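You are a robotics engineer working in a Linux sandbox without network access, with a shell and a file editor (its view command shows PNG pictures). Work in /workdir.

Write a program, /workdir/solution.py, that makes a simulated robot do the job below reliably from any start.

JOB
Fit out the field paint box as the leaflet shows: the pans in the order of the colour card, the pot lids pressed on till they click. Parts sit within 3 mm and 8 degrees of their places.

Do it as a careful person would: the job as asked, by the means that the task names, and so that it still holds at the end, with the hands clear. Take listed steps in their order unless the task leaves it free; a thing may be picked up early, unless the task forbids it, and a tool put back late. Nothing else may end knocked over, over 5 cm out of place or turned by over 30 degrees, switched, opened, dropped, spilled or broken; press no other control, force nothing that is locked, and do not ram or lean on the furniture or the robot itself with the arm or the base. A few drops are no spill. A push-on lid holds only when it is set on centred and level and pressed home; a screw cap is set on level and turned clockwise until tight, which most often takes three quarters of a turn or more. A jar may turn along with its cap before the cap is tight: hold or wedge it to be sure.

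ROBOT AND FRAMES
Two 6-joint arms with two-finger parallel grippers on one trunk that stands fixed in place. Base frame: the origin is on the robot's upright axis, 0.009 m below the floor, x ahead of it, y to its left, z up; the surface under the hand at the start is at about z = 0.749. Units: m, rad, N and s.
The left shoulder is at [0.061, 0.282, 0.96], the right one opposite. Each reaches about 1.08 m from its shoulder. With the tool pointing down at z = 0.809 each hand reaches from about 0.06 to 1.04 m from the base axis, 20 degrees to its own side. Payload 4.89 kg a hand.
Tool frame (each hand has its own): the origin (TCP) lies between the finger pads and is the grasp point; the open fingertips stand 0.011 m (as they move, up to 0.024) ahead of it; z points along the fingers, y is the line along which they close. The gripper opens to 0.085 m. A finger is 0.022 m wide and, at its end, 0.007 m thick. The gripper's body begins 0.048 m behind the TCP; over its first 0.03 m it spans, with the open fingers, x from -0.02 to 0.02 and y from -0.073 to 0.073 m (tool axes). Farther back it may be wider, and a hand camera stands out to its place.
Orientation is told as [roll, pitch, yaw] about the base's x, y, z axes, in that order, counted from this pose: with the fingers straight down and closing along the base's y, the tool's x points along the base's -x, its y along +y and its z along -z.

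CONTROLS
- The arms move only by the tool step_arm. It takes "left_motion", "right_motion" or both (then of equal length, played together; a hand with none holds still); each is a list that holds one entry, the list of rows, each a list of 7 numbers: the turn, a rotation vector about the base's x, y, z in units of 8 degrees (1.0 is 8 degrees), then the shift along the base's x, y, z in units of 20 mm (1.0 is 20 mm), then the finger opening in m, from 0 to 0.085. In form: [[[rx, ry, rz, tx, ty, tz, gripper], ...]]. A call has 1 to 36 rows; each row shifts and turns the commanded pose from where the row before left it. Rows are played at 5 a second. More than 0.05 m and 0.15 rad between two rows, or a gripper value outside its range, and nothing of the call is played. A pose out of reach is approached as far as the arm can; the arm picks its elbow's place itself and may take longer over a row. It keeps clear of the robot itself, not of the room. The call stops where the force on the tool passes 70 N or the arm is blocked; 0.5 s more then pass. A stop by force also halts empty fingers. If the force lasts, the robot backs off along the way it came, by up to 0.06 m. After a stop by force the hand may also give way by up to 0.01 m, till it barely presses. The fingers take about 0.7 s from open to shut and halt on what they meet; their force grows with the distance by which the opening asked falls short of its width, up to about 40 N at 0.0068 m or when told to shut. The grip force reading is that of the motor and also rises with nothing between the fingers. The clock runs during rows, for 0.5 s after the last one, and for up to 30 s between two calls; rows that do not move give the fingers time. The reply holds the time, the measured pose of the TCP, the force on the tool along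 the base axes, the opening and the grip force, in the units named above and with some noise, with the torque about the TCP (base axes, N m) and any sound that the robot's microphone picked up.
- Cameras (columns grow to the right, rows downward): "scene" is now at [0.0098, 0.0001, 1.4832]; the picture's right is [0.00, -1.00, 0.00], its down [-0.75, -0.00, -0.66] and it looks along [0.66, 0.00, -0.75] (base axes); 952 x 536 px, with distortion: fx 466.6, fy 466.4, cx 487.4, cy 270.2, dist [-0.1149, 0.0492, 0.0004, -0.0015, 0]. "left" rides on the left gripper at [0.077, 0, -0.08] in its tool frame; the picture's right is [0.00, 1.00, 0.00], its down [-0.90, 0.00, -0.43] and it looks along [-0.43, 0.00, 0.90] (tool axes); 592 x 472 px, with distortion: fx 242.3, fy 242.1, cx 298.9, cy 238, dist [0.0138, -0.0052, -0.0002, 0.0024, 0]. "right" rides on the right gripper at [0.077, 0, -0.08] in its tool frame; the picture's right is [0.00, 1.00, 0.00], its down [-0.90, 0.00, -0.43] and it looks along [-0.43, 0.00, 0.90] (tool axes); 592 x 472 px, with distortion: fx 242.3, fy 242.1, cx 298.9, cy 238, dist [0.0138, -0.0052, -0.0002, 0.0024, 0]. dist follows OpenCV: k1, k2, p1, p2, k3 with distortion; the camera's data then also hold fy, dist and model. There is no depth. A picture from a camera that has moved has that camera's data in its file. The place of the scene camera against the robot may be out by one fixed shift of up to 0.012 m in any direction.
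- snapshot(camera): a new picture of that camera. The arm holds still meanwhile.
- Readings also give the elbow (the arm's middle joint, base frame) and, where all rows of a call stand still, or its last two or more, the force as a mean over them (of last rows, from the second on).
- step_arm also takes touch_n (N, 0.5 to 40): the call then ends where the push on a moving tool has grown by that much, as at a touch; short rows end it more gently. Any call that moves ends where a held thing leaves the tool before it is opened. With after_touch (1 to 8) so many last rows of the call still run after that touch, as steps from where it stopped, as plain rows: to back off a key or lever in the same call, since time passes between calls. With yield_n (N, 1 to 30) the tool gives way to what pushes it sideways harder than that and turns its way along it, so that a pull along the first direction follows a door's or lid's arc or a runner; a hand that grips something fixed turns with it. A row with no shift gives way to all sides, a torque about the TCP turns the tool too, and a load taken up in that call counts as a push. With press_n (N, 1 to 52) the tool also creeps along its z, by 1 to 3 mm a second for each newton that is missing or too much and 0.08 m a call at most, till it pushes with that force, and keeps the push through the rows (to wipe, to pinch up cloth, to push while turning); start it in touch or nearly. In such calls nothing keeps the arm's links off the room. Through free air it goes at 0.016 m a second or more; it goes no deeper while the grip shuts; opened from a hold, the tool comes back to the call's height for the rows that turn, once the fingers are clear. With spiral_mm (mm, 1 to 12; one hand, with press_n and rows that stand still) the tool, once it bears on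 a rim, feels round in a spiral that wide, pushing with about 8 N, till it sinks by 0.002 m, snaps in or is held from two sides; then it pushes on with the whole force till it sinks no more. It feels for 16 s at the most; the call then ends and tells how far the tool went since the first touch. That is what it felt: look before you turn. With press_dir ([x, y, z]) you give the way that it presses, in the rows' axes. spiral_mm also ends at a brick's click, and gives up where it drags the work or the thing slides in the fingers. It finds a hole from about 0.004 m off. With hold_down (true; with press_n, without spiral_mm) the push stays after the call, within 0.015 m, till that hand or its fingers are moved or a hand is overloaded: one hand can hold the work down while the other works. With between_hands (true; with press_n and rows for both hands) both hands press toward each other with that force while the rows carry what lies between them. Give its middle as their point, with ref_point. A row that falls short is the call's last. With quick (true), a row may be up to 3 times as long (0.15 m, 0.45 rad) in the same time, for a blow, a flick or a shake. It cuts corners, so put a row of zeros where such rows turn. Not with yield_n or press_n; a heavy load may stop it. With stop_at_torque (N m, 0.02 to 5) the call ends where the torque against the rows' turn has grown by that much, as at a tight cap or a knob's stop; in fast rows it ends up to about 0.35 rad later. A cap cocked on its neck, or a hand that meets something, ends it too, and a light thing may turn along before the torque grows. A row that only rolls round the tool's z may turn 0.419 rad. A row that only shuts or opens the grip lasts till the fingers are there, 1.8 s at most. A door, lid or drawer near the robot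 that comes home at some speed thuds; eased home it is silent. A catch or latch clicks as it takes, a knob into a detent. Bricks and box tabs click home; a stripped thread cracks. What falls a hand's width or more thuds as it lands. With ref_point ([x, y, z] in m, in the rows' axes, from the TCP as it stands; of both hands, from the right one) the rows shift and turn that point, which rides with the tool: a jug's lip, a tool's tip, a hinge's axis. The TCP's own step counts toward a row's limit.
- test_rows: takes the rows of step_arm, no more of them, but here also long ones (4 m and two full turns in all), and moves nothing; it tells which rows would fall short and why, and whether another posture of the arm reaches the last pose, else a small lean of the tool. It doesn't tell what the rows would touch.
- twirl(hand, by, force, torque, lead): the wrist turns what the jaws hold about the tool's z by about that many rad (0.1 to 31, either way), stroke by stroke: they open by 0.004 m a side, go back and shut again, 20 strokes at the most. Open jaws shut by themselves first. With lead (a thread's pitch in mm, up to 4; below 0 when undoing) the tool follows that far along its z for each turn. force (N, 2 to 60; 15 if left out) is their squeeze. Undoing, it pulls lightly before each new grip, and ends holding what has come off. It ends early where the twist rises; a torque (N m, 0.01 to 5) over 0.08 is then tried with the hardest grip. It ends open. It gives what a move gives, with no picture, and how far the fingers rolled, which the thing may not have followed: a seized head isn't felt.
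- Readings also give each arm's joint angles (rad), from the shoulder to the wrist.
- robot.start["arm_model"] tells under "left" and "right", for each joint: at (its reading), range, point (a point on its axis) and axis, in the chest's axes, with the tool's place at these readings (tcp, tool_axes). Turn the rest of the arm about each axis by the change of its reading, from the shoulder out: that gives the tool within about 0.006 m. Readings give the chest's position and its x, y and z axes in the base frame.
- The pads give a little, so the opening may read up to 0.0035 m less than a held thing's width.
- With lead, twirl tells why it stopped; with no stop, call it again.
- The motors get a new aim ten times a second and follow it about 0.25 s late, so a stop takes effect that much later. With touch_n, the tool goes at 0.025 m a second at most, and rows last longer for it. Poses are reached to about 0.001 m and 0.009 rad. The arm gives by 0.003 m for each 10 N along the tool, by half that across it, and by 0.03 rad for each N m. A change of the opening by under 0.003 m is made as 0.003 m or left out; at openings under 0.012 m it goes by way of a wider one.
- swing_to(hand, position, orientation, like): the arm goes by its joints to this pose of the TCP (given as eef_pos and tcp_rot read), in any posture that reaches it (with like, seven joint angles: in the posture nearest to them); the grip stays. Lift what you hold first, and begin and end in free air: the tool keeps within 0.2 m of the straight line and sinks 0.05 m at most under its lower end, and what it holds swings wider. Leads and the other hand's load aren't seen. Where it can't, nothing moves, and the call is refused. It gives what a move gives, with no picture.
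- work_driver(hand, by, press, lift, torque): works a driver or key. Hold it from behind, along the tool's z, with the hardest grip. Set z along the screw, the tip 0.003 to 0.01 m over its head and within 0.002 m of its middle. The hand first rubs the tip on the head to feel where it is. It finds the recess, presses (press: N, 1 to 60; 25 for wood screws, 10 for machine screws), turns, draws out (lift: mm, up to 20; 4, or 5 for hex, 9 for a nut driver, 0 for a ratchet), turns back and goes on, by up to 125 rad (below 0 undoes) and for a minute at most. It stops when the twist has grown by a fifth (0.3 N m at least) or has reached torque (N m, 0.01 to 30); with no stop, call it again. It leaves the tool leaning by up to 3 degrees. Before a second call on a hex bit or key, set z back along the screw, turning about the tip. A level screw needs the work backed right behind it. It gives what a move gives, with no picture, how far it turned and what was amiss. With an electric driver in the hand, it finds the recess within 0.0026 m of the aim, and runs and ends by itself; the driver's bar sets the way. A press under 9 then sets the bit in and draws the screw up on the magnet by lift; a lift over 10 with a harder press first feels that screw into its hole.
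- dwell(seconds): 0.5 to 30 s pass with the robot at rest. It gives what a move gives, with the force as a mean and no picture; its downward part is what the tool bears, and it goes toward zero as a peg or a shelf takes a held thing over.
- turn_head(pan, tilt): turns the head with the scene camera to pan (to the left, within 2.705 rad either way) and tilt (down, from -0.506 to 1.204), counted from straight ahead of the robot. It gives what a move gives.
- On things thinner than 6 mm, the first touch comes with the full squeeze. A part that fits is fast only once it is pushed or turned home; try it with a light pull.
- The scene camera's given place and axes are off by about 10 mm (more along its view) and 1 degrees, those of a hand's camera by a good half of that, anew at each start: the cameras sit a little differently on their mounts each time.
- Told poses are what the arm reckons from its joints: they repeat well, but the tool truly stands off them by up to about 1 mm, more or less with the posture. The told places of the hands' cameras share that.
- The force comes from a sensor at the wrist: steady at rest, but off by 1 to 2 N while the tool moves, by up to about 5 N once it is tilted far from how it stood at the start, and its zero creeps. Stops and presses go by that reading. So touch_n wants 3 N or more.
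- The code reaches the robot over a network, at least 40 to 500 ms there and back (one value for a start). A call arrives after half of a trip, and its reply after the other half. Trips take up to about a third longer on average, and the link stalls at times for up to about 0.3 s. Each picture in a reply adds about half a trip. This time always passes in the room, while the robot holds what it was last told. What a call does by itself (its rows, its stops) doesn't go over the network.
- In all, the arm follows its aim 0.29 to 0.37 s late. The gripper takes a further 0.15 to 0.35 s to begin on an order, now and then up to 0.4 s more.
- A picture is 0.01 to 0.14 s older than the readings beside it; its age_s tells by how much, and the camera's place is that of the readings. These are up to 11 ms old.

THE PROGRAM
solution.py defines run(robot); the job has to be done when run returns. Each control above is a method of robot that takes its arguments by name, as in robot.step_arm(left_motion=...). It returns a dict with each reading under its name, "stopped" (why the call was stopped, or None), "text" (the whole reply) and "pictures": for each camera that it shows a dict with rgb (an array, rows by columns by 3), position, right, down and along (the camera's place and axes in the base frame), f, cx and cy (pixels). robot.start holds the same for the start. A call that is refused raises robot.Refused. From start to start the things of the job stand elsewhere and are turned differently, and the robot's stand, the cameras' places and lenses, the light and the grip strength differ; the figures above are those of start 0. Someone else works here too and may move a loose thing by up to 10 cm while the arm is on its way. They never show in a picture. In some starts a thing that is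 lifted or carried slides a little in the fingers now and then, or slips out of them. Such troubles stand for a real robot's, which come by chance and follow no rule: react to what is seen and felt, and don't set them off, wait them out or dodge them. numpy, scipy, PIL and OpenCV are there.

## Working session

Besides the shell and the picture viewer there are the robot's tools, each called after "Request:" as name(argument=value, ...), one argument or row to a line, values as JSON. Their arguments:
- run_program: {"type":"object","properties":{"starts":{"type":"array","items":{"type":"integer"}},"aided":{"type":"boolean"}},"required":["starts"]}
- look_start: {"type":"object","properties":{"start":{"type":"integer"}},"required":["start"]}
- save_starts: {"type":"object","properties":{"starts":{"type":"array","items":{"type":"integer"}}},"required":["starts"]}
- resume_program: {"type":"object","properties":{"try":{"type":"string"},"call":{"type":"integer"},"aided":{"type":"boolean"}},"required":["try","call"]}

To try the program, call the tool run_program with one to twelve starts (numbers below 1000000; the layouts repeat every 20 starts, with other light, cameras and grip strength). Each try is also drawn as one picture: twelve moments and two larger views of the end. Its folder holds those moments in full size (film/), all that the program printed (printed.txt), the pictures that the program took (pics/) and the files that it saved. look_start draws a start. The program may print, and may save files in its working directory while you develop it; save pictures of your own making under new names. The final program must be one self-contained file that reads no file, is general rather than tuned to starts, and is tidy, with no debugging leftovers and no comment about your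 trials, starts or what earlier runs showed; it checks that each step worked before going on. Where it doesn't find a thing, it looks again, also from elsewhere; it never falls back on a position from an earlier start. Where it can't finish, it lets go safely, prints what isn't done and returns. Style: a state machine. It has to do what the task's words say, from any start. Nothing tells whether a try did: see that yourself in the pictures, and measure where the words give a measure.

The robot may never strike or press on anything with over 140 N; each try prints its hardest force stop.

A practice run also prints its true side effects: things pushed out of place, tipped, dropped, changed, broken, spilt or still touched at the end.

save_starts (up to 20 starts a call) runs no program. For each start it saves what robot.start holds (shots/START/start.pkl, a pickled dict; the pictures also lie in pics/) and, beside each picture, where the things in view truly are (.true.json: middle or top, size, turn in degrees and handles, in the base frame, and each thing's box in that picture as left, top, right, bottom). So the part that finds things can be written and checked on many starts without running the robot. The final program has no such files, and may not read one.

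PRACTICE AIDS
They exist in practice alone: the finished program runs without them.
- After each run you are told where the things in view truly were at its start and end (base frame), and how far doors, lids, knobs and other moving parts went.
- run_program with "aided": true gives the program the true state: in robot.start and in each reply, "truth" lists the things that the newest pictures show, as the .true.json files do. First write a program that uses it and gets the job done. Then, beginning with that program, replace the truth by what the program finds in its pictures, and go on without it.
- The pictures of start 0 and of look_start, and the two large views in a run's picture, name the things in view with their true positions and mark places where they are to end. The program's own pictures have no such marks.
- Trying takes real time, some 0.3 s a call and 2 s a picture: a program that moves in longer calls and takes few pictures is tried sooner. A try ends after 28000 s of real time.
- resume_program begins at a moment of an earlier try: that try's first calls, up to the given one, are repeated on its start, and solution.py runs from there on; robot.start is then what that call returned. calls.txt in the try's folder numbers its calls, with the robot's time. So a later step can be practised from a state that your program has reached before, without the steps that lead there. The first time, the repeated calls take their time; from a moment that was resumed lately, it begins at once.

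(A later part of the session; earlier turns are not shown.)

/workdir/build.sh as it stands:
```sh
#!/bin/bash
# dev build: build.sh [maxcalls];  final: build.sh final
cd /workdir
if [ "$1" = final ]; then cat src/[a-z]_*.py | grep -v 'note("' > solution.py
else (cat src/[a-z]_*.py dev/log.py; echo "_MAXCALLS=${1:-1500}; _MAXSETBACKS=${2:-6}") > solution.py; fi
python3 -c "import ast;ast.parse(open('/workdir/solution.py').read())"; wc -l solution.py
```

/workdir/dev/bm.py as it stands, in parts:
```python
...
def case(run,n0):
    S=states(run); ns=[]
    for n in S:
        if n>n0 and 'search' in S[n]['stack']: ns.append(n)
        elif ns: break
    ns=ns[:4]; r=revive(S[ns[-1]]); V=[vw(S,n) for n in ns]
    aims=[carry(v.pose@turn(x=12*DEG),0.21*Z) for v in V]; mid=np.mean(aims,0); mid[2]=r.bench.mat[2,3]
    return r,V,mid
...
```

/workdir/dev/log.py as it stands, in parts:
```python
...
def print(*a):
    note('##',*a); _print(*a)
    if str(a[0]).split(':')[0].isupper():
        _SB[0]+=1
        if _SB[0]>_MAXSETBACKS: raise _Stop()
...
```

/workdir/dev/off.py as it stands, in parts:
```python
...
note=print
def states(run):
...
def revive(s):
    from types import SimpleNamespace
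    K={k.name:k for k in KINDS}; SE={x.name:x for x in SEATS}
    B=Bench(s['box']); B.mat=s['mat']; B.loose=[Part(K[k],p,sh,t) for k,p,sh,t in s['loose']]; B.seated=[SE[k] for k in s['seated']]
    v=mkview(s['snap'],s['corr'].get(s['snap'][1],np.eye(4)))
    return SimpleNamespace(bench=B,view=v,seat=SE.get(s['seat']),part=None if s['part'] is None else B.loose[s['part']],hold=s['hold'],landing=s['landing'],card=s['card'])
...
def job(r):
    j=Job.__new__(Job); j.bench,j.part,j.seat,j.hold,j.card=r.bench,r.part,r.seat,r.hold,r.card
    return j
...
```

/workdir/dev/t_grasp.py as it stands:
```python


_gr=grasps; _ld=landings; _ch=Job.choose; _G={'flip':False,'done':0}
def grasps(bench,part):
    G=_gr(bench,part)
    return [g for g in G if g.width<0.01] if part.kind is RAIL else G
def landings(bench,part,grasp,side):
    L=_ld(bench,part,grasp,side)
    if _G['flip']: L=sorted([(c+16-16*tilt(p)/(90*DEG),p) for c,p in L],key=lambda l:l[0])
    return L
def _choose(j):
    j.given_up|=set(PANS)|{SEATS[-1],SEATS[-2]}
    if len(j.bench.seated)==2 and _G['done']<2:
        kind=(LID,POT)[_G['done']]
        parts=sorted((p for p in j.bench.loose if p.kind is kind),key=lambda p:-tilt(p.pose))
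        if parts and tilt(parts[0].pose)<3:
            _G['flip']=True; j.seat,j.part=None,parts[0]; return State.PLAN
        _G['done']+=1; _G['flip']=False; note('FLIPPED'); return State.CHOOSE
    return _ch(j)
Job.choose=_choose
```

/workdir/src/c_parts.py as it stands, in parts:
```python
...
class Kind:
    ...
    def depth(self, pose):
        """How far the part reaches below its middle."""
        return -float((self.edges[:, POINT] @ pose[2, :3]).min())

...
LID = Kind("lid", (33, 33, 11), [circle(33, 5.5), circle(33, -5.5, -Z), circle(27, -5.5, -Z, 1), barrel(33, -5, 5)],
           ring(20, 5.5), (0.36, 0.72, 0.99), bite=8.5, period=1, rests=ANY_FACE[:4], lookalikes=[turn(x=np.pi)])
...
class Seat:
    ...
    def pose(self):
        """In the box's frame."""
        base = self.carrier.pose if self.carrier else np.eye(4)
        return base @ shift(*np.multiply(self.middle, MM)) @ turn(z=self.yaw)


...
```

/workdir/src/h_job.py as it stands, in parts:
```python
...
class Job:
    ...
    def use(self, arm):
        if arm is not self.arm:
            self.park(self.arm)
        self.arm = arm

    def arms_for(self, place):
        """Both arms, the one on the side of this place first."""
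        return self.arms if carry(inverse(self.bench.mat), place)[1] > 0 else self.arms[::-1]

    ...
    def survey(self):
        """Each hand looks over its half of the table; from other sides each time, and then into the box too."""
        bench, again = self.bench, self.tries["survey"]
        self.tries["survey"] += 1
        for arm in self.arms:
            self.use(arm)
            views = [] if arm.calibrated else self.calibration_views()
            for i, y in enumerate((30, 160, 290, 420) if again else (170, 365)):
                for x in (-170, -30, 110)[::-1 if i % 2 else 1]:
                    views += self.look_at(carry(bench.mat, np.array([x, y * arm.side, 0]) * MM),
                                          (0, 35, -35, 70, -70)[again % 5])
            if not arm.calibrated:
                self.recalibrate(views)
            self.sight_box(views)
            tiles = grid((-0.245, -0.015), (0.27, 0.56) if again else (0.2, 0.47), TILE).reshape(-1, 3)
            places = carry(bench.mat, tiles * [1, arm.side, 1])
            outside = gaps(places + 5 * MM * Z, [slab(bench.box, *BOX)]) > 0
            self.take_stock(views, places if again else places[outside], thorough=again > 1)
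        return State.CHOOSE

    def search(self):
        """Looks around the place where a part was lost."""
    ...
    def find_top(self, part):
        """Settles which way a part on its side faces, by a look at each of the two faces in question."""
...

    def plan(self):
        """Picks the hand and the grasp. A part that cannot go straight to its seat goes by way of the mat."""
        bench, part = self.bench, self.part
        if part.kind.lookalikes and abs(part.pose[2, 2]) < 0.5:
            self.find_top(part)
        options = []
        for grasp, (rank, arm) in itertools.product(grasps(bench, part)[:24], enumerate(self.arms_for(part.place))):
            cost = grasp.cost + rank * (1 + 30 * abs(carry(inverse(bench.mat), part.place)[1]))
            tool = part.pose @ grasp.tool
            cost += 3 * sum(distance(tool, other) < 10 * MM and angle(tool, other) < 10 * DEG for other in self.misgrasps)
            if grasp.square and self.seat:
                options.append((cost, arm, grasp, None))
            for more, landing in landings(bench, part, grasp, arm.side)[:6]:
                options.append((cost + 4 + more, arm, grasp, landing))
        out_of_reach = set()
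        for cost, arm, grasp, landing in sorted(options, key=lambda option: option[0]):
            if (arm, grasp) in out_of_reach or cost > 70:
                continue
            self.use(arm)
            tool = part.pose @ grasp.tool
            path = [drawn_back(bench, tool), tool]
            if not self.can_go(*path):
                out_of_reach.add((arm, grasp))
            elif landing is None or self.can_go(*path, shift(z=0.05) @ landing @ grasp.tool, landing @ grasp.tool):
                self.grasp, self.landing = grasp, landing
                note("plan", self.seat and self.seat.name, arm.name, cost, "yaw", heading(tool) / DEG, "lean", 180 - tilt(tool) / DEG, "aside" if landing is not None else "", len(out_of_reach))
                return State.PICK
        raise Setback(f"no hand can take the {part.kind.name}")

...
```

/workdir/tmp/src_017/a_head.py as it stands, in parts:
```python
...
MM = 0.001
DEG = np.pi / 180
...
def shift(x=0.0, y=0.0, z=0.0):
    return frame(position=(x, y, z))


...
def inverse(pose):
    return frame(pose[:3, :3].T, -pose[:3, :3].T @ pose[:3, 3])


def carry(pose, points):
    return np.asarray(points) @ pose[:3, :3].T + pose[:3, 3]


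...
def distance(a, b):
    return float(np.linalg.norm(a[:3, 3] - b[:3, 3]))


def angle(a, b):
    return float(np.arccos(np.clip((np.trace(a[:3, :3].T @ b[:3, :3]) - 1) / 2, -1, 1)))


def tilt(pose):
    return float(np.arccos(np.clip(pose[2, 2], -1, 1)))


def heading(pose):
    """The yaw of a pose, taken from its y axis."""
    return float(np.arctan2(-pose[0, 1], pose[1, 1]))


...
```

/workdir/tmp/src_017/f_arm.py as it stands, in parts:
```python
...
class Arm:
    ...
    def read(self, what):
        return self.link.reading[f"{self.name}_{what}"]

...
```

```bash
cd /workdir && grep -v -E "found|calibrated" runs/018_start6/notes.txt | head -60 | cut -c1-150; echo; grep -v -E "calibrated| box " runs/018_start8/notes.txt | sed -n 21,75p | cut -c1-150
```

```text
36 box 0.99 15154.17 [-0.04 0.02 -0.09]
70 box 1.00 15513.20 [0.07 0.04 0.11]
72 plan far rail left 12.00 yaw 0.68 lean 0.00  0
74 pre 0.93 [0.24 0.33 -0.05] 0.15
76 gripped -0.00 43.40 [0.20 0.20 0.30] [-0.11 -0.07 0.15]
80 in hand 0.83 [-0.09 0.28 -0.00 -0.02 0.02 -0.04]
80 box 1.00 991.67 [0.99 -0.88 0.54]
82 lowered [-0.26 0.02 -0.35] [-0.60 0.30 3.50] False
85 box 1.00 1383.51 [0.74 -0.77 0.66]
85 sits far rail 1 0.91 [-0.42 -0.29 -0.20 0.11 0.44 0.18]
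87 plan near rail right 12.00 yaw -6.22 lean 0.00  0
89 pre 0.85 [0.09 0.20 -0.23] 0.25
91 gripped -0.00 43.10 [0.00 -1.10 0.40] [0.07 0.17 -0.11]
95 in hand 0.80 [-0.31 0.28 -0.01 0.01 0.03 -0.21]
95 box 1.00 331.05 [0.38 -0.12 0.52]
97 lowered [0.31 0.29 -0.65] [0.40 -0.40 1.00] True
100 box 1.00 429.61 [0.22 -0.21 0.42]
100 sits near rail 1 0.98 [-0.13 0.60 -0.45 -0.14 0.56 -0.17]
103 plan None left 20.07 yaw 0.94 lean 0.00 aside 0
105 pre 0.99 [0.37 0.09 0.01] 0.15
107 gripped 0.60 25.70 [-0.10 0.20 0.40] [0.26 0.01 -0.55]
110 in hand 0.82 [-0.50 0.06 -0.00 -0.00 0.00 -0.00]
112 lowered [0.27 0.31 -0.60] [-0.10 0.00 0.20] True
126 aside 1.00 [-1.16 0.17 -0.61]
128 plan None left 20.07 yaw -0.04 lean 0.00 aside 0
130 pre 0.99 [0.19 0.06 0.02] 0.15
132 gripped 0.60 26.10 [-0.90 -0.10 2.70] [0.45 0.33 -0.06]
135 in hand 0.81 [-0.35 0.11 -0.00 -0.00 0.01 -0.00]
137 lowered [-0.12 0.07 -0.49] [0.10 -0.20 0.60] True
151 aside 1.00 [-0.34 0.22 -0.46]
153 plan None left 20.07 yaw -0.07 lean 0.00 aside 0
155 pre 0.99 [0.05 -0.31 0.03] 0.20
157 gripped 0.60 26.10 [-0.10 -0.20 0.80] [0.26 0.23 0.08]
160 in hand 0.80 [-0.39 0.23 -0.00 -0.01 0.00 -0.00]
162 lowered [-0.30 -0.52 -0.43] [-0.40 -0.40 1.10] True
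176 aside 1.00 [-0.59 -0.47 -0.57]
178 plan None left 20.07 yaw 0.46 lean 0.00 aside 0
180 pre 0.99 [-0.21 -0.13 0.03] 0.14
182 gripped 0.30 25.00 [0.30 -0.20 0.20] [-0.52 0.15 -0.00]
185 in hand 0.79 [-0.40 -0.01 -0.00 -0.00 -0.00 0.00]
187 lowered [0.13 0.20 -0.65] [0.00 -0.30 0.40] True
201 aside 1.00 [-0.32 0.15 -0.92]
203 plan None left 20.07 yaw -0.48 lean 0.00 aside 0
205 pre 0.98 [0.66 0.13 -0.00] 0.05
207 gripped 0.30 25.50 [-0.50 0.00 3.00] [-0.26 0.48 0.38]
210 in hand 0.85 [-0.35 0.14 -0.00 0.00 0.01 -0.00]
212 lowered [-0.32 -0.31 -0.93] [0.00 0.20 0.70] True
226 aside 1.00 [-1.48 -0.29 -0.80]
228 plan None left 20.07 yaw 0.14 lean 0.00 aside 0
230 pre 0.99 [0.38 -0.17 0.04] 0.16
232 gripped 0.30 26.10 [-0.30 -0.10 0.10] [0.28 -0.08 0.31]
235 in hand 0.81 [-0.38 0.04 -0.00 -0.00 -0.00 -0.00]
237 lowered [0.08 0.14 -0.66] [-0.10 -0.40 0.40] True
251 aside 1.00 [-0.33 0.26 -0.55]
253 plan None left 20.07 yaw -0.23 lean 0.00 aside 0
255 pre 0.99 [0.09 -0.18 0.03] 0.24
257 gripped 0.30 25.20 [-0.20 -0.30 0.40] [-0.08 0.37 0.58]
260 in hand 0.78 [-0.49 0.00 -0.01 0.00 -0.00 0.00]
262 lowered [0.25 -0.24 -0.72] [-0.40 -0.30 1.00] True
276 aside 1.00 [-0.20 -0.35 -1.07]

72 plan far rail left 12.00 yaw -14.48 lean 0.00  0
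74 pre 0.94 [-0.01 -0.14 0.00] 0.21
76 gripped 0.10 35.00 [0.00 -0.40 -0.30] [0.35 0.11 -0.42]
79 ## INSERT: the left arm stopped in row 12 (left hand): the held thing left the tool; the commanded pose is now the measured one
93 found rail 0.96 [89.18 99.14 19.10] 0.00
94 plan far rail left 12.00 yaw -4.55 lean 0.00  0
96 pre 0.90 [0.22 0.11 0.09] 0.21
98 gripped 0.10 35.20 [0.00 -0.10 0.80] [0.04 -0.05 -0.38]
102 in hand 0.85 [-0.15 0.70 -0.00 -0.05 0.03 0.27]
104 lowered [0.01 -0.33 -0.44] [0.40 -0.30 1.20] True
107 sits far rail 1 0.91 [-0.61 -0.22 -0.16 0.06 0.33 0.06]
109 plan near rail right 12.03 yaw 43.96 lean 0.00  0
111 pre 0.90 [0.32 0.04 -0.05] 0.28
113 gripped 0.10 34.80 [-0.60 -0.40 0.00] [0.59 -0.73 0.33]
117 in hand 0.83 [0.55 0.07 -0.00 -0.00 0.00 0.02]
119 lowered [-0.06 -0.32 -0.52] [0.00 0.70 0.80] True
122 sits near rail 1 0.99 [-0.74 0.04 -0.17 0.04 0.74 -0.13]
124 plan None right 20.14 yaw -0.60 lean 0.00 aside 0
126 pre 0.99 [0.45 0.21 0.02] 0.12
128 gripped -0.10 18.00 [-0.50 0.20 0.00] [-0.21 0.01 0.32]
131 in hand 0.80 [-0.02 0.25 -0.00 0.00 0.01 -0.00]
133 lowered [0.46 -0.46 -1.20] [-0.30 0.20 1.40] True
147 aside 1.00 [-0.48 -0.04 -0.97]
149 plan None right 20.14 yaw -0.31 lean 0.00 aside 0
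151 pre 1.00 [0.26 -0.07 0.04] 0.26
153 gripped -0.10 18.40 [0.40 -0.30 2.10] [0.50 0.66 -0.14]
156 in hand 0.75 [-0.25 0.09 -0.00 -0.00 -0.00 -0.00]
158 lowered [0.53 0.14 -0.83] [-0.60 0.00 1.20] True
172 aside 1.00 [0.17 0.54 -1.05]
174 plan None right 20.14 yaw -0.05 lean 0.00 aside 0
176 pre 0.99 [0.42 0.03 0.00] 0.30
178 gripped -0.10 17.20 [-0.20 -0.60 0.50] [0.00 -0.32 -0.03]
181 in hand 0.82 [-0.36 0.03 -0.00 -0.00 0.00 -0.00]
183 lowered [0.44 0.32 -1.24] [0.10 0.00 1.80] True
197 aside 1.00 [-0.55 0.72 -1.08]
200 plan None left 20.16 yaw -0.07 lean 0.00 aside 0
202 pre 1.00 [-0.33 0.18 0.09] 0.31
204 gripped 0.60 17.30 [-0.20 -0.40 2.70] [0.12 0.03 0.55]
207 in hand 0.83 [-0.48 0.27 -0.00 -0.00 -0.01 -0.00]
209 lowered [0.69 0.10 -1.22] [0.70 -0.50 0.90] True
223 aside 1.00 [0.29 0.23 -1.61]
225 plan None left 20.17 yaw -0.28 lean 0.00 aside 0
227 pre 0.99 [0.65 0.00 -0.10] 0.45
229 gripped 0.60 17.40 [0.10 -0.70 0.70] [0.59 -0.55 -0.27]
232 in hand 0.87 [-0.20 0.15 -0.00 -0.00 0.01 0.00]
234 lowered [-0.77 0.04 -2.01] [0.90 -1.10 0.70] True
248 aside 1.00 [-1.18 0.40 -1.48]
250 plan None left 20.16 yaw -0.40 lean 0.00 aside 0
252 pre 0.98 [-0.04 0.07 -0.04] 0.30
254 gripped 0.60 17.20 [0.50 -0.10 0.20] [-0.17 -0.09 -0.05]
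257 in hand 0.82 [-0.59 0.16 -0.00 -0.00 -0.00 -0.00]
259 lowered [0.32 -0.00 -1.62] [0.20 -0.80 -0.10] True
273 aside 1.00 [-0.12 0.21 -1.55]
275 plan None left 20.16 yaw -0.38 lean 0.00 aside 0
277 pre 0.99 [0.24 -0.17 -0.04] 0.26
```

```bash
cd /workdir/dev && export OMP_NUM_THREADS=1 && python3 - <<'E'
s=open('/workdir/src/h_job.py').read()
a=s.index('    def plan(self):'); b=s.index('            self.use(arm)\n            tool = part.pose @ grasp.tool\n')
s=s[:a]+'''    def ways(self):
        """The ways to move the part, the best first: a hand, a grasp, and a landing on the mat or None."""
        bench, part, queue = self.bench, self.part, []
        for grasp, (rank, arm) in itertools.product(grasps(bench, part), enumerate(self.arms_for(part.place))):
            tool = part.pose @ grasp.tool
            failures = sum(distance(tool, past) < 10 * MM and angle(tool, past) < 10 * DEG for past in self.misgrasps)
            cost = grasp.cost + 3 * failures + rank * (1 + 30 * abs(carry(inverse(bench.mat), part.place)[1]))
            queue.append((cost + 4, arm, grasp, ...))
            if grasp.square and self.seat:
                queue.append((cost, arm, grasp, None))
        while queue := sorted((way for way in queue if way[0] < 70), key=lambda way: way[0]):
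            cost, arm, grasp, landing = queue.pop(0)
            if landing is ...:  # landings are worked out only when their turn comes
                queue += [(cost + more, arm, grasp, pose) for more, pose in landings(bench, part, grasp, arm.side)[:6]]
            else:
                note("way", cost, grasp.cost, landing is not None and tilt(landing) / DEG)
                yield arm, grasp, landing

    def plan(self):
        """Picks the hand and the grasp. A part that cannot go straight to its seat goes by way of the mat."""
        bench, part, out_of_reach = self.bench, self.part, set()
        if part.kind.lookalikes and abs(part.pose[2, 2]) < 0.5:
            self.find_top(part)
        for arm, grasp, landing in self.ways():
            if (arm, grasp) in out_of_reach:
                continue
'''+s[b:]
s=s.replace('arm.name, cost, "yaw"','arm.name, "yaw"')
open('/workdir/src/h_job.py','w').write(s)
E
cat > t2.py <<'E'
from bm import *
import off
from types import SimpleNamespace
S=states('018_start6'); r=revive(S[105]); j=job(r); j.arms=[SimpleNamespace(side=1,name='l'),SimpleNamespace(side=-1,name='r')]; j.misgrasps=[]; j.seat=None
p=r.part; p0=p.pose.copy()
def show(n=3):
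    t=time.time()
    for arm,g,l in itertools.islice(j.ways(),n):
        tool=j.part.pose@g.tool; print('   ',arm.name,'pick yaw %.0f lean %.0f'%(heading(tool)/DEG,180-tilt(tool)/DEG),l is not None and 'land yaw %.0f lean %.0f'%(heading(l@g.tool)/DEG,180-tilt(l@g.tool)/DEG),round(time.time()-t,1))
for rest in LID.rests[1:]:
    p.pose=shift(z=LID.depth(rest)-LID.depth(p0))@p0@rest; print('tilt',tilt(p.pose)/DEG,p.pose[:3,2]); show()
for a in ['11:563','15:788','16:636','17:635']:
    r,V,mid=case('017_start'+a.split(':')[0],int(a.split(':')[1])); P=search(r,V,mid); j.bench,j.part=r.bench,P[0]; print(a); show(2)
E
python3 t2.py
```

```text
tilt 180.0 [ 0. -0. -1.]
way 16.644886053519485 3.178914053917516 89.99999999999999
    l pick yaw -89 lean 55 land yaw 90 lean 35 9.8
way 16.78375323596686 3.178914053917516 89.99999999999999
    l pick yaw -89 lean 55 land yaw 90 lean 35 9.8
way 16.900358328581518 3.178914053917516 89.99999999999999
    l pick yaw -89 lean 55 land yaw -90 lean 35 9.9
tilt 89.99999999999999 [ 0.02 -1.    0.  ]
way 8.915564971598123 1.2327123833342182 0.0
    l pick yaw 91 lean 35 land yaw -45 lean 55 1.6
way 9.06116138552118 1.2327123833342182 0.0
    l pick yaw 91 lean 35 land yaw 0 lean 55 1.6
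way 9.159261770024287 1.2327123833342182 0.0
    l pick yaw 91 lean 35 land yaw -45 lean 55 1.6
tilt 89.99999999999999 [-0.02  1.    0.  ]
way 8.87822376161456 1.1953711733506553 0.0
    l pick yaw -89 lean 35 land yaw -45 lean 55 1.6
way 9.023820175537617 1.1953711733506553 0.0
    l pick yaw -89 lean 35 land yaw -0 lean 55 1.6
way 9.121920560040724 1.1953711733506553 0.0
    l pick yaw -89 lean 35 land yaw -45 lean 55 1.6
found lid 0.9589056650857132 [10.63 -2.31 14.94] 143.29575584947173
11:563
way 14.123006123238678 1.2347513010296747 89.99999999999999
    r pick yaw 2 lean 33 land yaw 90 lean 20 3.1
way 14.302383531033497 1.2347513010296747 89.99999999999999
    r pick yaw 2 lean 33 land yaw 90 lean 20 3.1
found lid 0.86577817035588 [ -11.08 -121.08   17.31] 90.0
15:788
way 15.510163108648051 2.755599595480029 89.99999999999999
    r pick yaw -87 lean 20 land yaw 90 lean 20 2.4
way 15.616184468673662 2.8616209555056384 89.99999999999999
    r pick yaw 93 lean 20 land yaw -90 lean 20 2.4
found lid 0.9273232571946537 [  47.37 -141.73   10.63] 132.06575224572353
16:636
way 13.638322191625154 0.8761851986905407 89.99999999999999
    r pick yaw -78 lean 31 land yaw 90 lean 20 5.5
way 13.880296223147022 0.8761851986905407 89.99999999999999
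    r pick yaw -78 lean 31 land yaw 90 lean 20 5.6
found lid 1.0000000000000002 [  46.82 -179.56   -0.4 ] 180.0
17:635
way 15.572549246533704 2.329464221585625 89.99999999999999
    r pick yaw -89 lean 55 land yaw -90 lean 35 12.3
way 15.817759587266519 2.329464221585625 89.99999999999999
    r pick yaw -89 lean 55 land yaw -90 lean 35 12.4
```

```bash
cd /workdir && ./build.sh 520 6 && cat dev/t_grasp.py >> solution.py
```

```text
1649 solution.py
```

Request:
run_program(
  starts=[6,8],
)

```text
start 6: the program ran to its end; ended at 784 s after 426 calls; force stops 0; side effects: none; picture: runs/019_start6/film.png
truly, at the start (base frame, m): pan rail middle [0.683, 0.308, 0.75], turned -89.0 degrees; pan rail middle [0.661, -0.385, 0.75], turned -96.0 degrees; yellow watercolour pan middle [0.494, -0.43, 0.753], turned 18.0 degrees; orange watercolour pan middle [0.354, -0.092, 0.744], turned 27.0 degrees; red watercolour pan middle [0.49, -0.209, 0.753], turned -5.0 degrees; pink watercolour pan middle [0.364, 0.114, 0.744], turned -25.0 degrees; purple watercolour pan middle [0.424, 0.205, 0.753], turned 178.0 degrees; blue watercolour pan middle [0.354, -0.164, 0.744], turned -136.0 degrees; teal watercolour pan middle [0.51, 0.327, 0.753], turned 178.0 degrees; green watercolour pan middle [0.429, -0.339, 0.753], turned -56.0 degrees; beige watercolour pan middle [0.377, 0.167, 0.744], turned -38.0 degrees; brown watercolour pan middle [0.319, -0.289, 0.744], turned -72.0 degrees; grey watercolour pan middle [0.375, -0.38, 0.753], turned -2.0 degrees; black watercolour pan middle [0.391, 0.293, 0.744], turned -42.0 degrees; water pot middle [0.727, 0.117, 0.76], turned -67.0 degrees; water pot middle [0.647, -0.265, 0.76], turned 173.0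 degrees
truly, at the end (base frame, m): pan rail middle [0.541, 0.002, 0.756], turned -97.0 degrees; pan rail middle [0.481, 0.009, 0.756], turned -97.0 degrees; yellow watercolour pan middle [0.495, -0.43, 0.753], turned 18.0 degrees; orange watercolour pan middle [0.354, -0.092, 0.744], turned 27.0 degrees; red watercolour pan middle [0.491, -0.21, 0.753], turned -5.0 degrees; pink watercolour pan middle [0.364, 0.114, 0.744], turned -25.0 degrees; purple watercolour pan middle [0.424, 0.205, 0.753], turned 178.0 degrees; blue watercolour pan middle [0.354, -0.164, 0.744], turned -136.0 degrees; teal watercolour pan middle [0.51, 0.327, 0.753], turned 178.0 degrees; green watercolour pan middle [0.429, -0.339, 0.753], turned -56.0 degrees; beige watercolour pan middle [0.377, 0.167, 0.744], turned -38.0 degrees; brown watercolour pan middle [0.319, -0.289, 0.744], turned -72.0 degrees; grey watercolour pan middle [0.375, -0.38, 0.753], turned -2.0 degrees; black watercolour pan middle [0.391, 0.293, 0.744], turned -42.0 degrees; water pot middle [0.466, -0.12, 0.766], turned 174.0 degrees; water pot middle [0.527, -0.127, 0.766], turned -96.0 degrees
Not done: pan 1 of the card, pan 2 of the card, pan 3 of the card, pan 4 of the card, pan 5 of the card, pan 6 of the card, pan 7 of the card, pan 8 of the card, pan 9 of the card, pan 10 of the card, pan 11 of the card, pan 12 of the card, brush, eraser
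real 583 cpu 57

start 8: the program ran to its end; ended at 717 s after 450 calls; force stops 0; side effects: none; picture: runs/019_start8/film.png
truly, at the start (base frame, m): pan rail middle [0.749, 0.268, 0.755], turned 75.0 degrees; pan rail middle [0.683, -0.368, 0.755], turned 134.0 degrees; yellow watercolour pan middle [0.376, -0.205, 0.749], turned 107.0 degrees; orange watercolour pan middle [0.459, 0.332, 0.758], turned 33.0 degrees; red watercolour pan middle [0.433, -0.375, 0.758], turned -164.0 degrees; pink watercolour pan middle [0.548, 0.36, 0.758], turned -153.0 degrees; purple watercolour pan middle [0.466, 0.259, 0.758], turned -110.0 degrees; blue watercolour pan middle [0.556, -0.229, 0.758], turned 46.0 degrees; teal watercolour pan middle [0.4, 0.163, 0.749], turned -37.0 degrees; green watercolour pan middle [0.531, -0.292, 0.758], turned -95.0 degrees; beige watercolour pan middle [0.392, 0.073, 0.749], turned -172.0 degrees; brown watercolour pan middle [0.397, -0.112, 0.749], turned 120.0 degrees; grey watercolour pan middle [0.439, -0.31, 0.758], turned 4.0 degrees; black watercolour pan middle [0.385, -0.008, 0.749], turned 93.0 degrees; water pot middle [0.621, 0.2, 0.765], turned -99.0 degrees; water pot middle [0.674, -0.227, 0.765], turned -157.0 degrees
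truly, at the end (base frame, m): pan rail middle [0.578, 0.04, 0.761], turned 88.0 degrees; pan rail middle [0.517, 0.043, 0.761], turned 88.0 degrees; yellow watercolour pan middle [0.376, -0.205, 0.749], turned 107.0 degrees; orange watercolour pan middle [0.459, 0.332, 0.758], turned 33.0 degrees; red watercolour pan middle [0.433, -0.375, 0.758], turned -164.0 degrees; pink watercolour pan middle [0.548, 0.36, 0.758], turned -153.0 degrees; purple watercolour pan middle [0.466, 0.259, 0.758], turned -110.0 degrees; blue watercolour pan middle [0.556, -0.229, 0.758], turned 46.0 degrees; teal watercolour pan middle [0.4, 0.163, 0.749], turned -37.0 degrees; green watercolour pan middle [0.531, -0.292, 0.758], turned -95.0 degrees; beige watercolour pan middle [0.392, 0.073, 0.749], turned -172.0 degrees; brown watercolour pan middle [0.397, -0.112, 0.749], turned 120.0 degrees; grey watercolour pan middle [0.439, -0.31, 0.758], turned 4.0 degrees; black watercolour pan middle [0.385, -0.008, 0.749], turned 93.0 degrees; water pot middle [0.513, -0.087, 0.771], turned 178.0 degrees; water pot middle [0.573, -0.09, 0.771], turned -92.0 degrees
Not done: pan 1 of the card, pan 2 of the card, pan 3 of the card, pan 4 of the card, pan 5 of the card, pan 6 of the card, pan 7 of the card, pan 8 of the card, pan 9 of the card, pan 10 of the card, pan 11 of the card, pan 12 of the card, brush, eraser
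real 558 cpu 65
```

```bash
cd /workdir && for s in 6 8; do grep -v -E "calibrated| box | way " runs/019_start$s/notes.txt | sed -n 32,100p | cut -c1-130; echo; done
```

```text
100 sits near rail 1 0.96 [-0.02 -0.02 -0.33 0.11 0.41 0.07]
103 plan None left yaw -90.35 lean 55.00 aside 0
105 pre 1.00 [-0.06 0.50 0.04] 0.46
107 gripped 0.60 25.70 [-0.30 -0.80 0.10] [0.56 -0.18 -0.46]
110 in hand 0.89 [-0.06 0.02 0.02 -0.01 0.00 -0.00]
112 lowered [0.51 0.05 0.01] [0.40 -0.30 0.90] True
126 aside 0.83 [3.33 -1.60 -0.33]
132 top 0.86 177.71
134 plan None left yaw -90.81 lean 35.00 aside 0
136 pre 0.99 [-0.33 -2.14 0.06] 0.48
138 gripped -0.10 21.60 [-1.10 0.50 0.80] [-0.72 -0.27 0.04]
141 in hand 0.82 [1.75 0.42 -2.41 0.04 0.04 0.05]
143 lowered [0.18 -0.32 2.69] [-0.10 -0.70 1.40] True
157 aside 1.00 [-0.07 0.22 -0.33]
157 FLIPPED
159 plan None left yaw -67.27 lean 35.00 aside 0
161 pre 0.87 [0.13 -1.19 0.06] 0.28
163 gripped -0.20 21.20 [-1.00 1.00 1.60] [0.11 0.29 -0.18]
166 in hand 0.76 [-0.04 0.54 -0.01 0.07 -0.00 0.09]
168 lowered [-0.40 -0.06 -0.64] [0.10 -0.50 0.20] True
182 aside 0.94 [-0.14 -0.61 -0.35]
184 plan None left yaw -90.73 lean 35.00 aside 1
186 pre 0.79 [-0.64 -0.75 0.04] 0.20
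188 gripped -0.20 25.00 [-1.20 0.60 0.70] [0.06 -0.16 0.16]
191 in hand 0.69 [0.15 0.28 0.05 0.04 -0.02 0.04]
193 lowered [0.51 0.24 -0.01] [-0.30 -0.20 0.80] True
207 aside 0.90 [0.62 -0.43 0.49]
207 FLIPPED
209 plan None left yaw -90.47 lean 55.00 aside 1
211 pre 0.93 [0.20 -0.62 0.09] 0.23
213 gripped -0.20 22.20 [-0.20 -0.90 0.10] [-0.01 0.65 -0.68]
216 in hand 0.57 [-0.02 0.05 0.08 0.03 0.01 -0.07]
218 lowered [-0.35 0.55 0.33] [-0.90 0.50 1.00] True
232 aside 0.95 [0.36 0.71 0.05]
234 plan None left yaw -90.21 lean 55.00 aside 0
236 pre 0.97 [-0.34 0.32 -0.01] 0.44
238 gripped -0.20 25.40 [-0.40 -1.10 -0.40] [0.17 -0.18 0.12]
241 in hand 0.88 [-0.40 0.18 -0.08 0.05 0.01 0.05]
243 lowered [-0.00 -0.42 0.73] [0.10 -0.70 1.40] True
257 aside 0.94 [0.12 -0.91 0.08]
259 plan far pot right yaw -7.23 lean 0.00  0
261 pre 0.86 [-0.10 0.17 -0.06] 0.20
263 gripped -0.20 22.00 [0.10 -0.70 1.20] [-0.01 -0.17 -0.20]
267 in hand 0.79 [0.20 0.15 0.00 0.00 0.00 0.01]
269 lowered [-0.31 0.04 -0.06] [1.10 -0.80 0.90] True
272 sits far pot 1 0.68 [-0.26 -0.28 -0.24 -0.87 -0.29 -1.80]
274 plan near pot left yaw -44.58 lean 0.00  0
276 pre 0.87 [0.16 -0.22 -0.05] 0.24
278 gripped -0.20 20.00 [-0.10 -0.30 0.00] [0.15 0.13 0.32]
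282 in hand 0.76 [-0.07 -0.31 0.00 -0.00 0.00 -0.15]
284 lowered [-0.15 0.25 -0.63] [-0.60 0.00 0.30] True
287 sits near pot 1 0.82 [-0.20 -0.02 -0.40 -0.40 0.06 0.65]
289 plan None left yaw -90.25 lean 55.00 aside 1
291 pre 1.00 [0.18 -0.11 0.13] 0.32
293 gripped -0.10 21.50 [-0.20 -1.10 0.00] [0.04 0.51 -0.68]
296 in hand 0.86 [0.01 -0.05 -0.14 -0.00 0.01 -0.01]
298 lowered [0.81 0.05 0.34] [-0.30 -0.30 -0.30] True
312 aside 0.81 [1.01 -0.35 -0.34]
318 top 0.86 1.57
320 plan None left yaw -90.69 lean 35.00 aside 0
322 pre 0.99 [-0.54 0.43 0.04] 0.89
324 gripped -0.10 21.40 [-1.10 0.90 0.30] [-0.26 0.11 0.09]
327 in hand 0.82 [-0.49 0.07 -0.24 -0.04 -0.02 -0.07]
329 lowered [0.12 -0.17 -0.03] [-0.30 -0.70 -0.40] True
343 aside 1.00 [0.20 0.03 -1.20]
345 plan lid of the far pot right yaw 0.92 lean 0.00  0
347 pre 1.00 [-0.36 0.17 0.04] 0.16
349 gripped 0.30 25.00 [0.40 -0.90 0.90] [-0.04 -0.22 0.54]
353 in hand 0.71 [-0.48 -0.06 -0.00 0.00 0.01 -0.00]

100 sits near rail 1 0.97 [-0.36 0.54 -0.24 -0.04 0.66 0.02]
103 plan None left yaw -90.36 lean 55.00 aside 1
105 pre 0.96 [0.42 0.04 0.04] 0.38
107 gripped 0.60 17.30 [-1.90 2.00 1.80] [0.91 -0.01 -0.76]
110 in hand 0.88 [-0.03 0.09 0.03 -0.01 -0.00 -0.01]
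112 lowered [0.67 -0.29 0.08] [-2.30 2.00 2.20] True
126 aside 0.84 [-1.32 -0.36 -0.36]
132 top 0.89 177.82
134 plan None left yaw -88.72 lean 35.00 aside 0
136 pre 0.99 [-0.25 -0.63 0.00] 0.49
138 gripped -0.10 17.30 [1.50 -2.30 -0.30] [-0.20 -0.52 0.02]
141 in hand 0.93 [-0.05 0.19 -0.74 0.03 0.03 0.04]
143 lowered [-0.41 0.06 0.48] [1.50 -3.00 0.00] True
157 aside 1.00 [-0.28 -0.21 -0.19]
157 FLIPPED
159 plan None left yaw -9.17 lean 35.00 aside 0
161 pre 0.89 [0.50 -0.34 -0.02] 0.27
163 gripped -0.10 17.70 [-1.50 -1.60 -1.10] [-0.38 1.01 0.50]
166 in hand 0.85 [1.25 0.37 1.51 0.16 -0.01 0.21]
168 lowered [0.36 0.05 -0.29] [-3.00 2.60 1.80] True
182 aside 0.94 [0.43 0.32 -0.32]
184 plan None left yaw -90.94 lean 35.00 aside 1
186 pre 0.77 [-0.24 -0.12 -0.05] 0.89
188 gripped -0.10 17.00 [1.60 -2.10 -0.60] [-0.26 0.19 -0.00]
191 in hand 0.58 [0.18 0.13 0.03 -0.03 -0.01 0.06]
193 lowered [0.05 0.38 0.56] [-1.80 2.30 2.40] True
207 aside 0.90 [-0.07 0.49 0.26]
207 FLIPPED
209 plan None left yaw -89.69 lean 55.00 aside 0
211 pre 0.93 [0.71 -0.57 0.07] 0.48
213 gripped -0.10 17.40 [-2.50 1.70 1.50] [1.15 -0.22 0.64]
216 in hand 0.71 [-0.14 -0.04 0.01 0.03 0.02 -0.01]
218 lowered [-0.55 0.52 0.68] [-1.50 0.50 2.40] True
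232 aside 0.94 [0.08 1.03 0.06]
234 plan None left yaw -89.84 lean 35.00 aside 1
236 pre 0.91 [-0.25 0.21 -0.12] 0.36
238 gripped -0.10 16.80 [2.50 -2.10 -0.60] [0.51 -0.13 -0.13]
241 in hand 0.75 [-0.24 0.49 -0.04 0.14 -0.00 0.28]
243 lowered [0.69 -0.71 0.62] [0.60 3.10 3.40] True
257 aside 0.96 [0.32 -0.14 -0.10]
259 plan far pot right yaw 23.20 lean 0.00  0
261 pre 0.82 [0.11 0.30 -0.06] 0.14
263 gripped -0.10 17.00 [0.00 -0.20 1.00] [-0.20 0.94 0.28]
267 in hand 0.81 [-0.15 0.22 -0.00 0.01 0.01 -0.04]
269 lowered [-0.54 0.04 -0.78] [-1.50 -0.90 3.60] False
272 sits far pot 1 0.70 [-0.30 -1.11 0.12 -1.46 0.45 1.01]
274 plan near pot left yaw -44.80 lean 0.00  0
276 pre 0.92 [-0.03 -0.13 -0.05] 0.19
278 gripped -0.10 17.60 [-0.80 -0.60 1.10] [0.36 0.69 -0.02]
282 in hand 0.78 [-0.65 0.26 -0.00 0.01 0.02 0.09]
284 lowered [-0.05 0.45 -0.29] [-0.70 -1.10 4.60] False
287 sits near pot 1 0.83 [-0.27 0.06 -0.27 -0.28 0.69 0.38]
289 plan None left yaw 90.18 lean 55.00 aside 0
291 pre 1.00 [-0.27 0.28 0.11] 0.27
293 gripped -0.10 17.10 [2.40 -2.30 -1.50] [-0.62 -0.32 0.58]
296 in hand 0.82 [0.34 0.31 0.15 0.02 0.00 0.03]
298 lowered [-0.19 0.27 0.68] [-1.50 0.60 3.00] True
312 aside 0.84 [0.13 1.06 -0.51]
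318 top 0.89 1.82
320 plan None left yaw 89.95 lean 0.00 aside 2
322 pre 0.80 [-0.61 0.29 -0.01] 0.48
324 gripped -0.10 17.40 [0.40 -0.40 0.60] [-0.17 -0.40 0.67]
327 in hand 0.83 [0.47 0.01 0.00 0.00 0.03 0.05]
329 lowered [0.40 0.16 0.06] [0.90 -1.10 0.50] True
343 aside 0.85 [0.85 -0.38 -0.53]
349 top 0.88 178.22
351 plan None left yaw -89.96 lean 35.00 aside 0
353 pre 0.95 [-0.14 0.52 0.01] 0.30
355 gripped -0.10 17.50 [1.00 -3.60 -0.40] [-1.00 0.71 -0.55]
```

```bash
cd /workdir && cp -r src tmp/src_020 && ./build.sh 1500 22 && (cat dev/faults.py; echo '_SEED=1;_PDROP=0.6;_PBOX=0.4;_PSWAP=0.2;_PJAM=0.4') >> solution.py
```

```text
1649 solution.py
```

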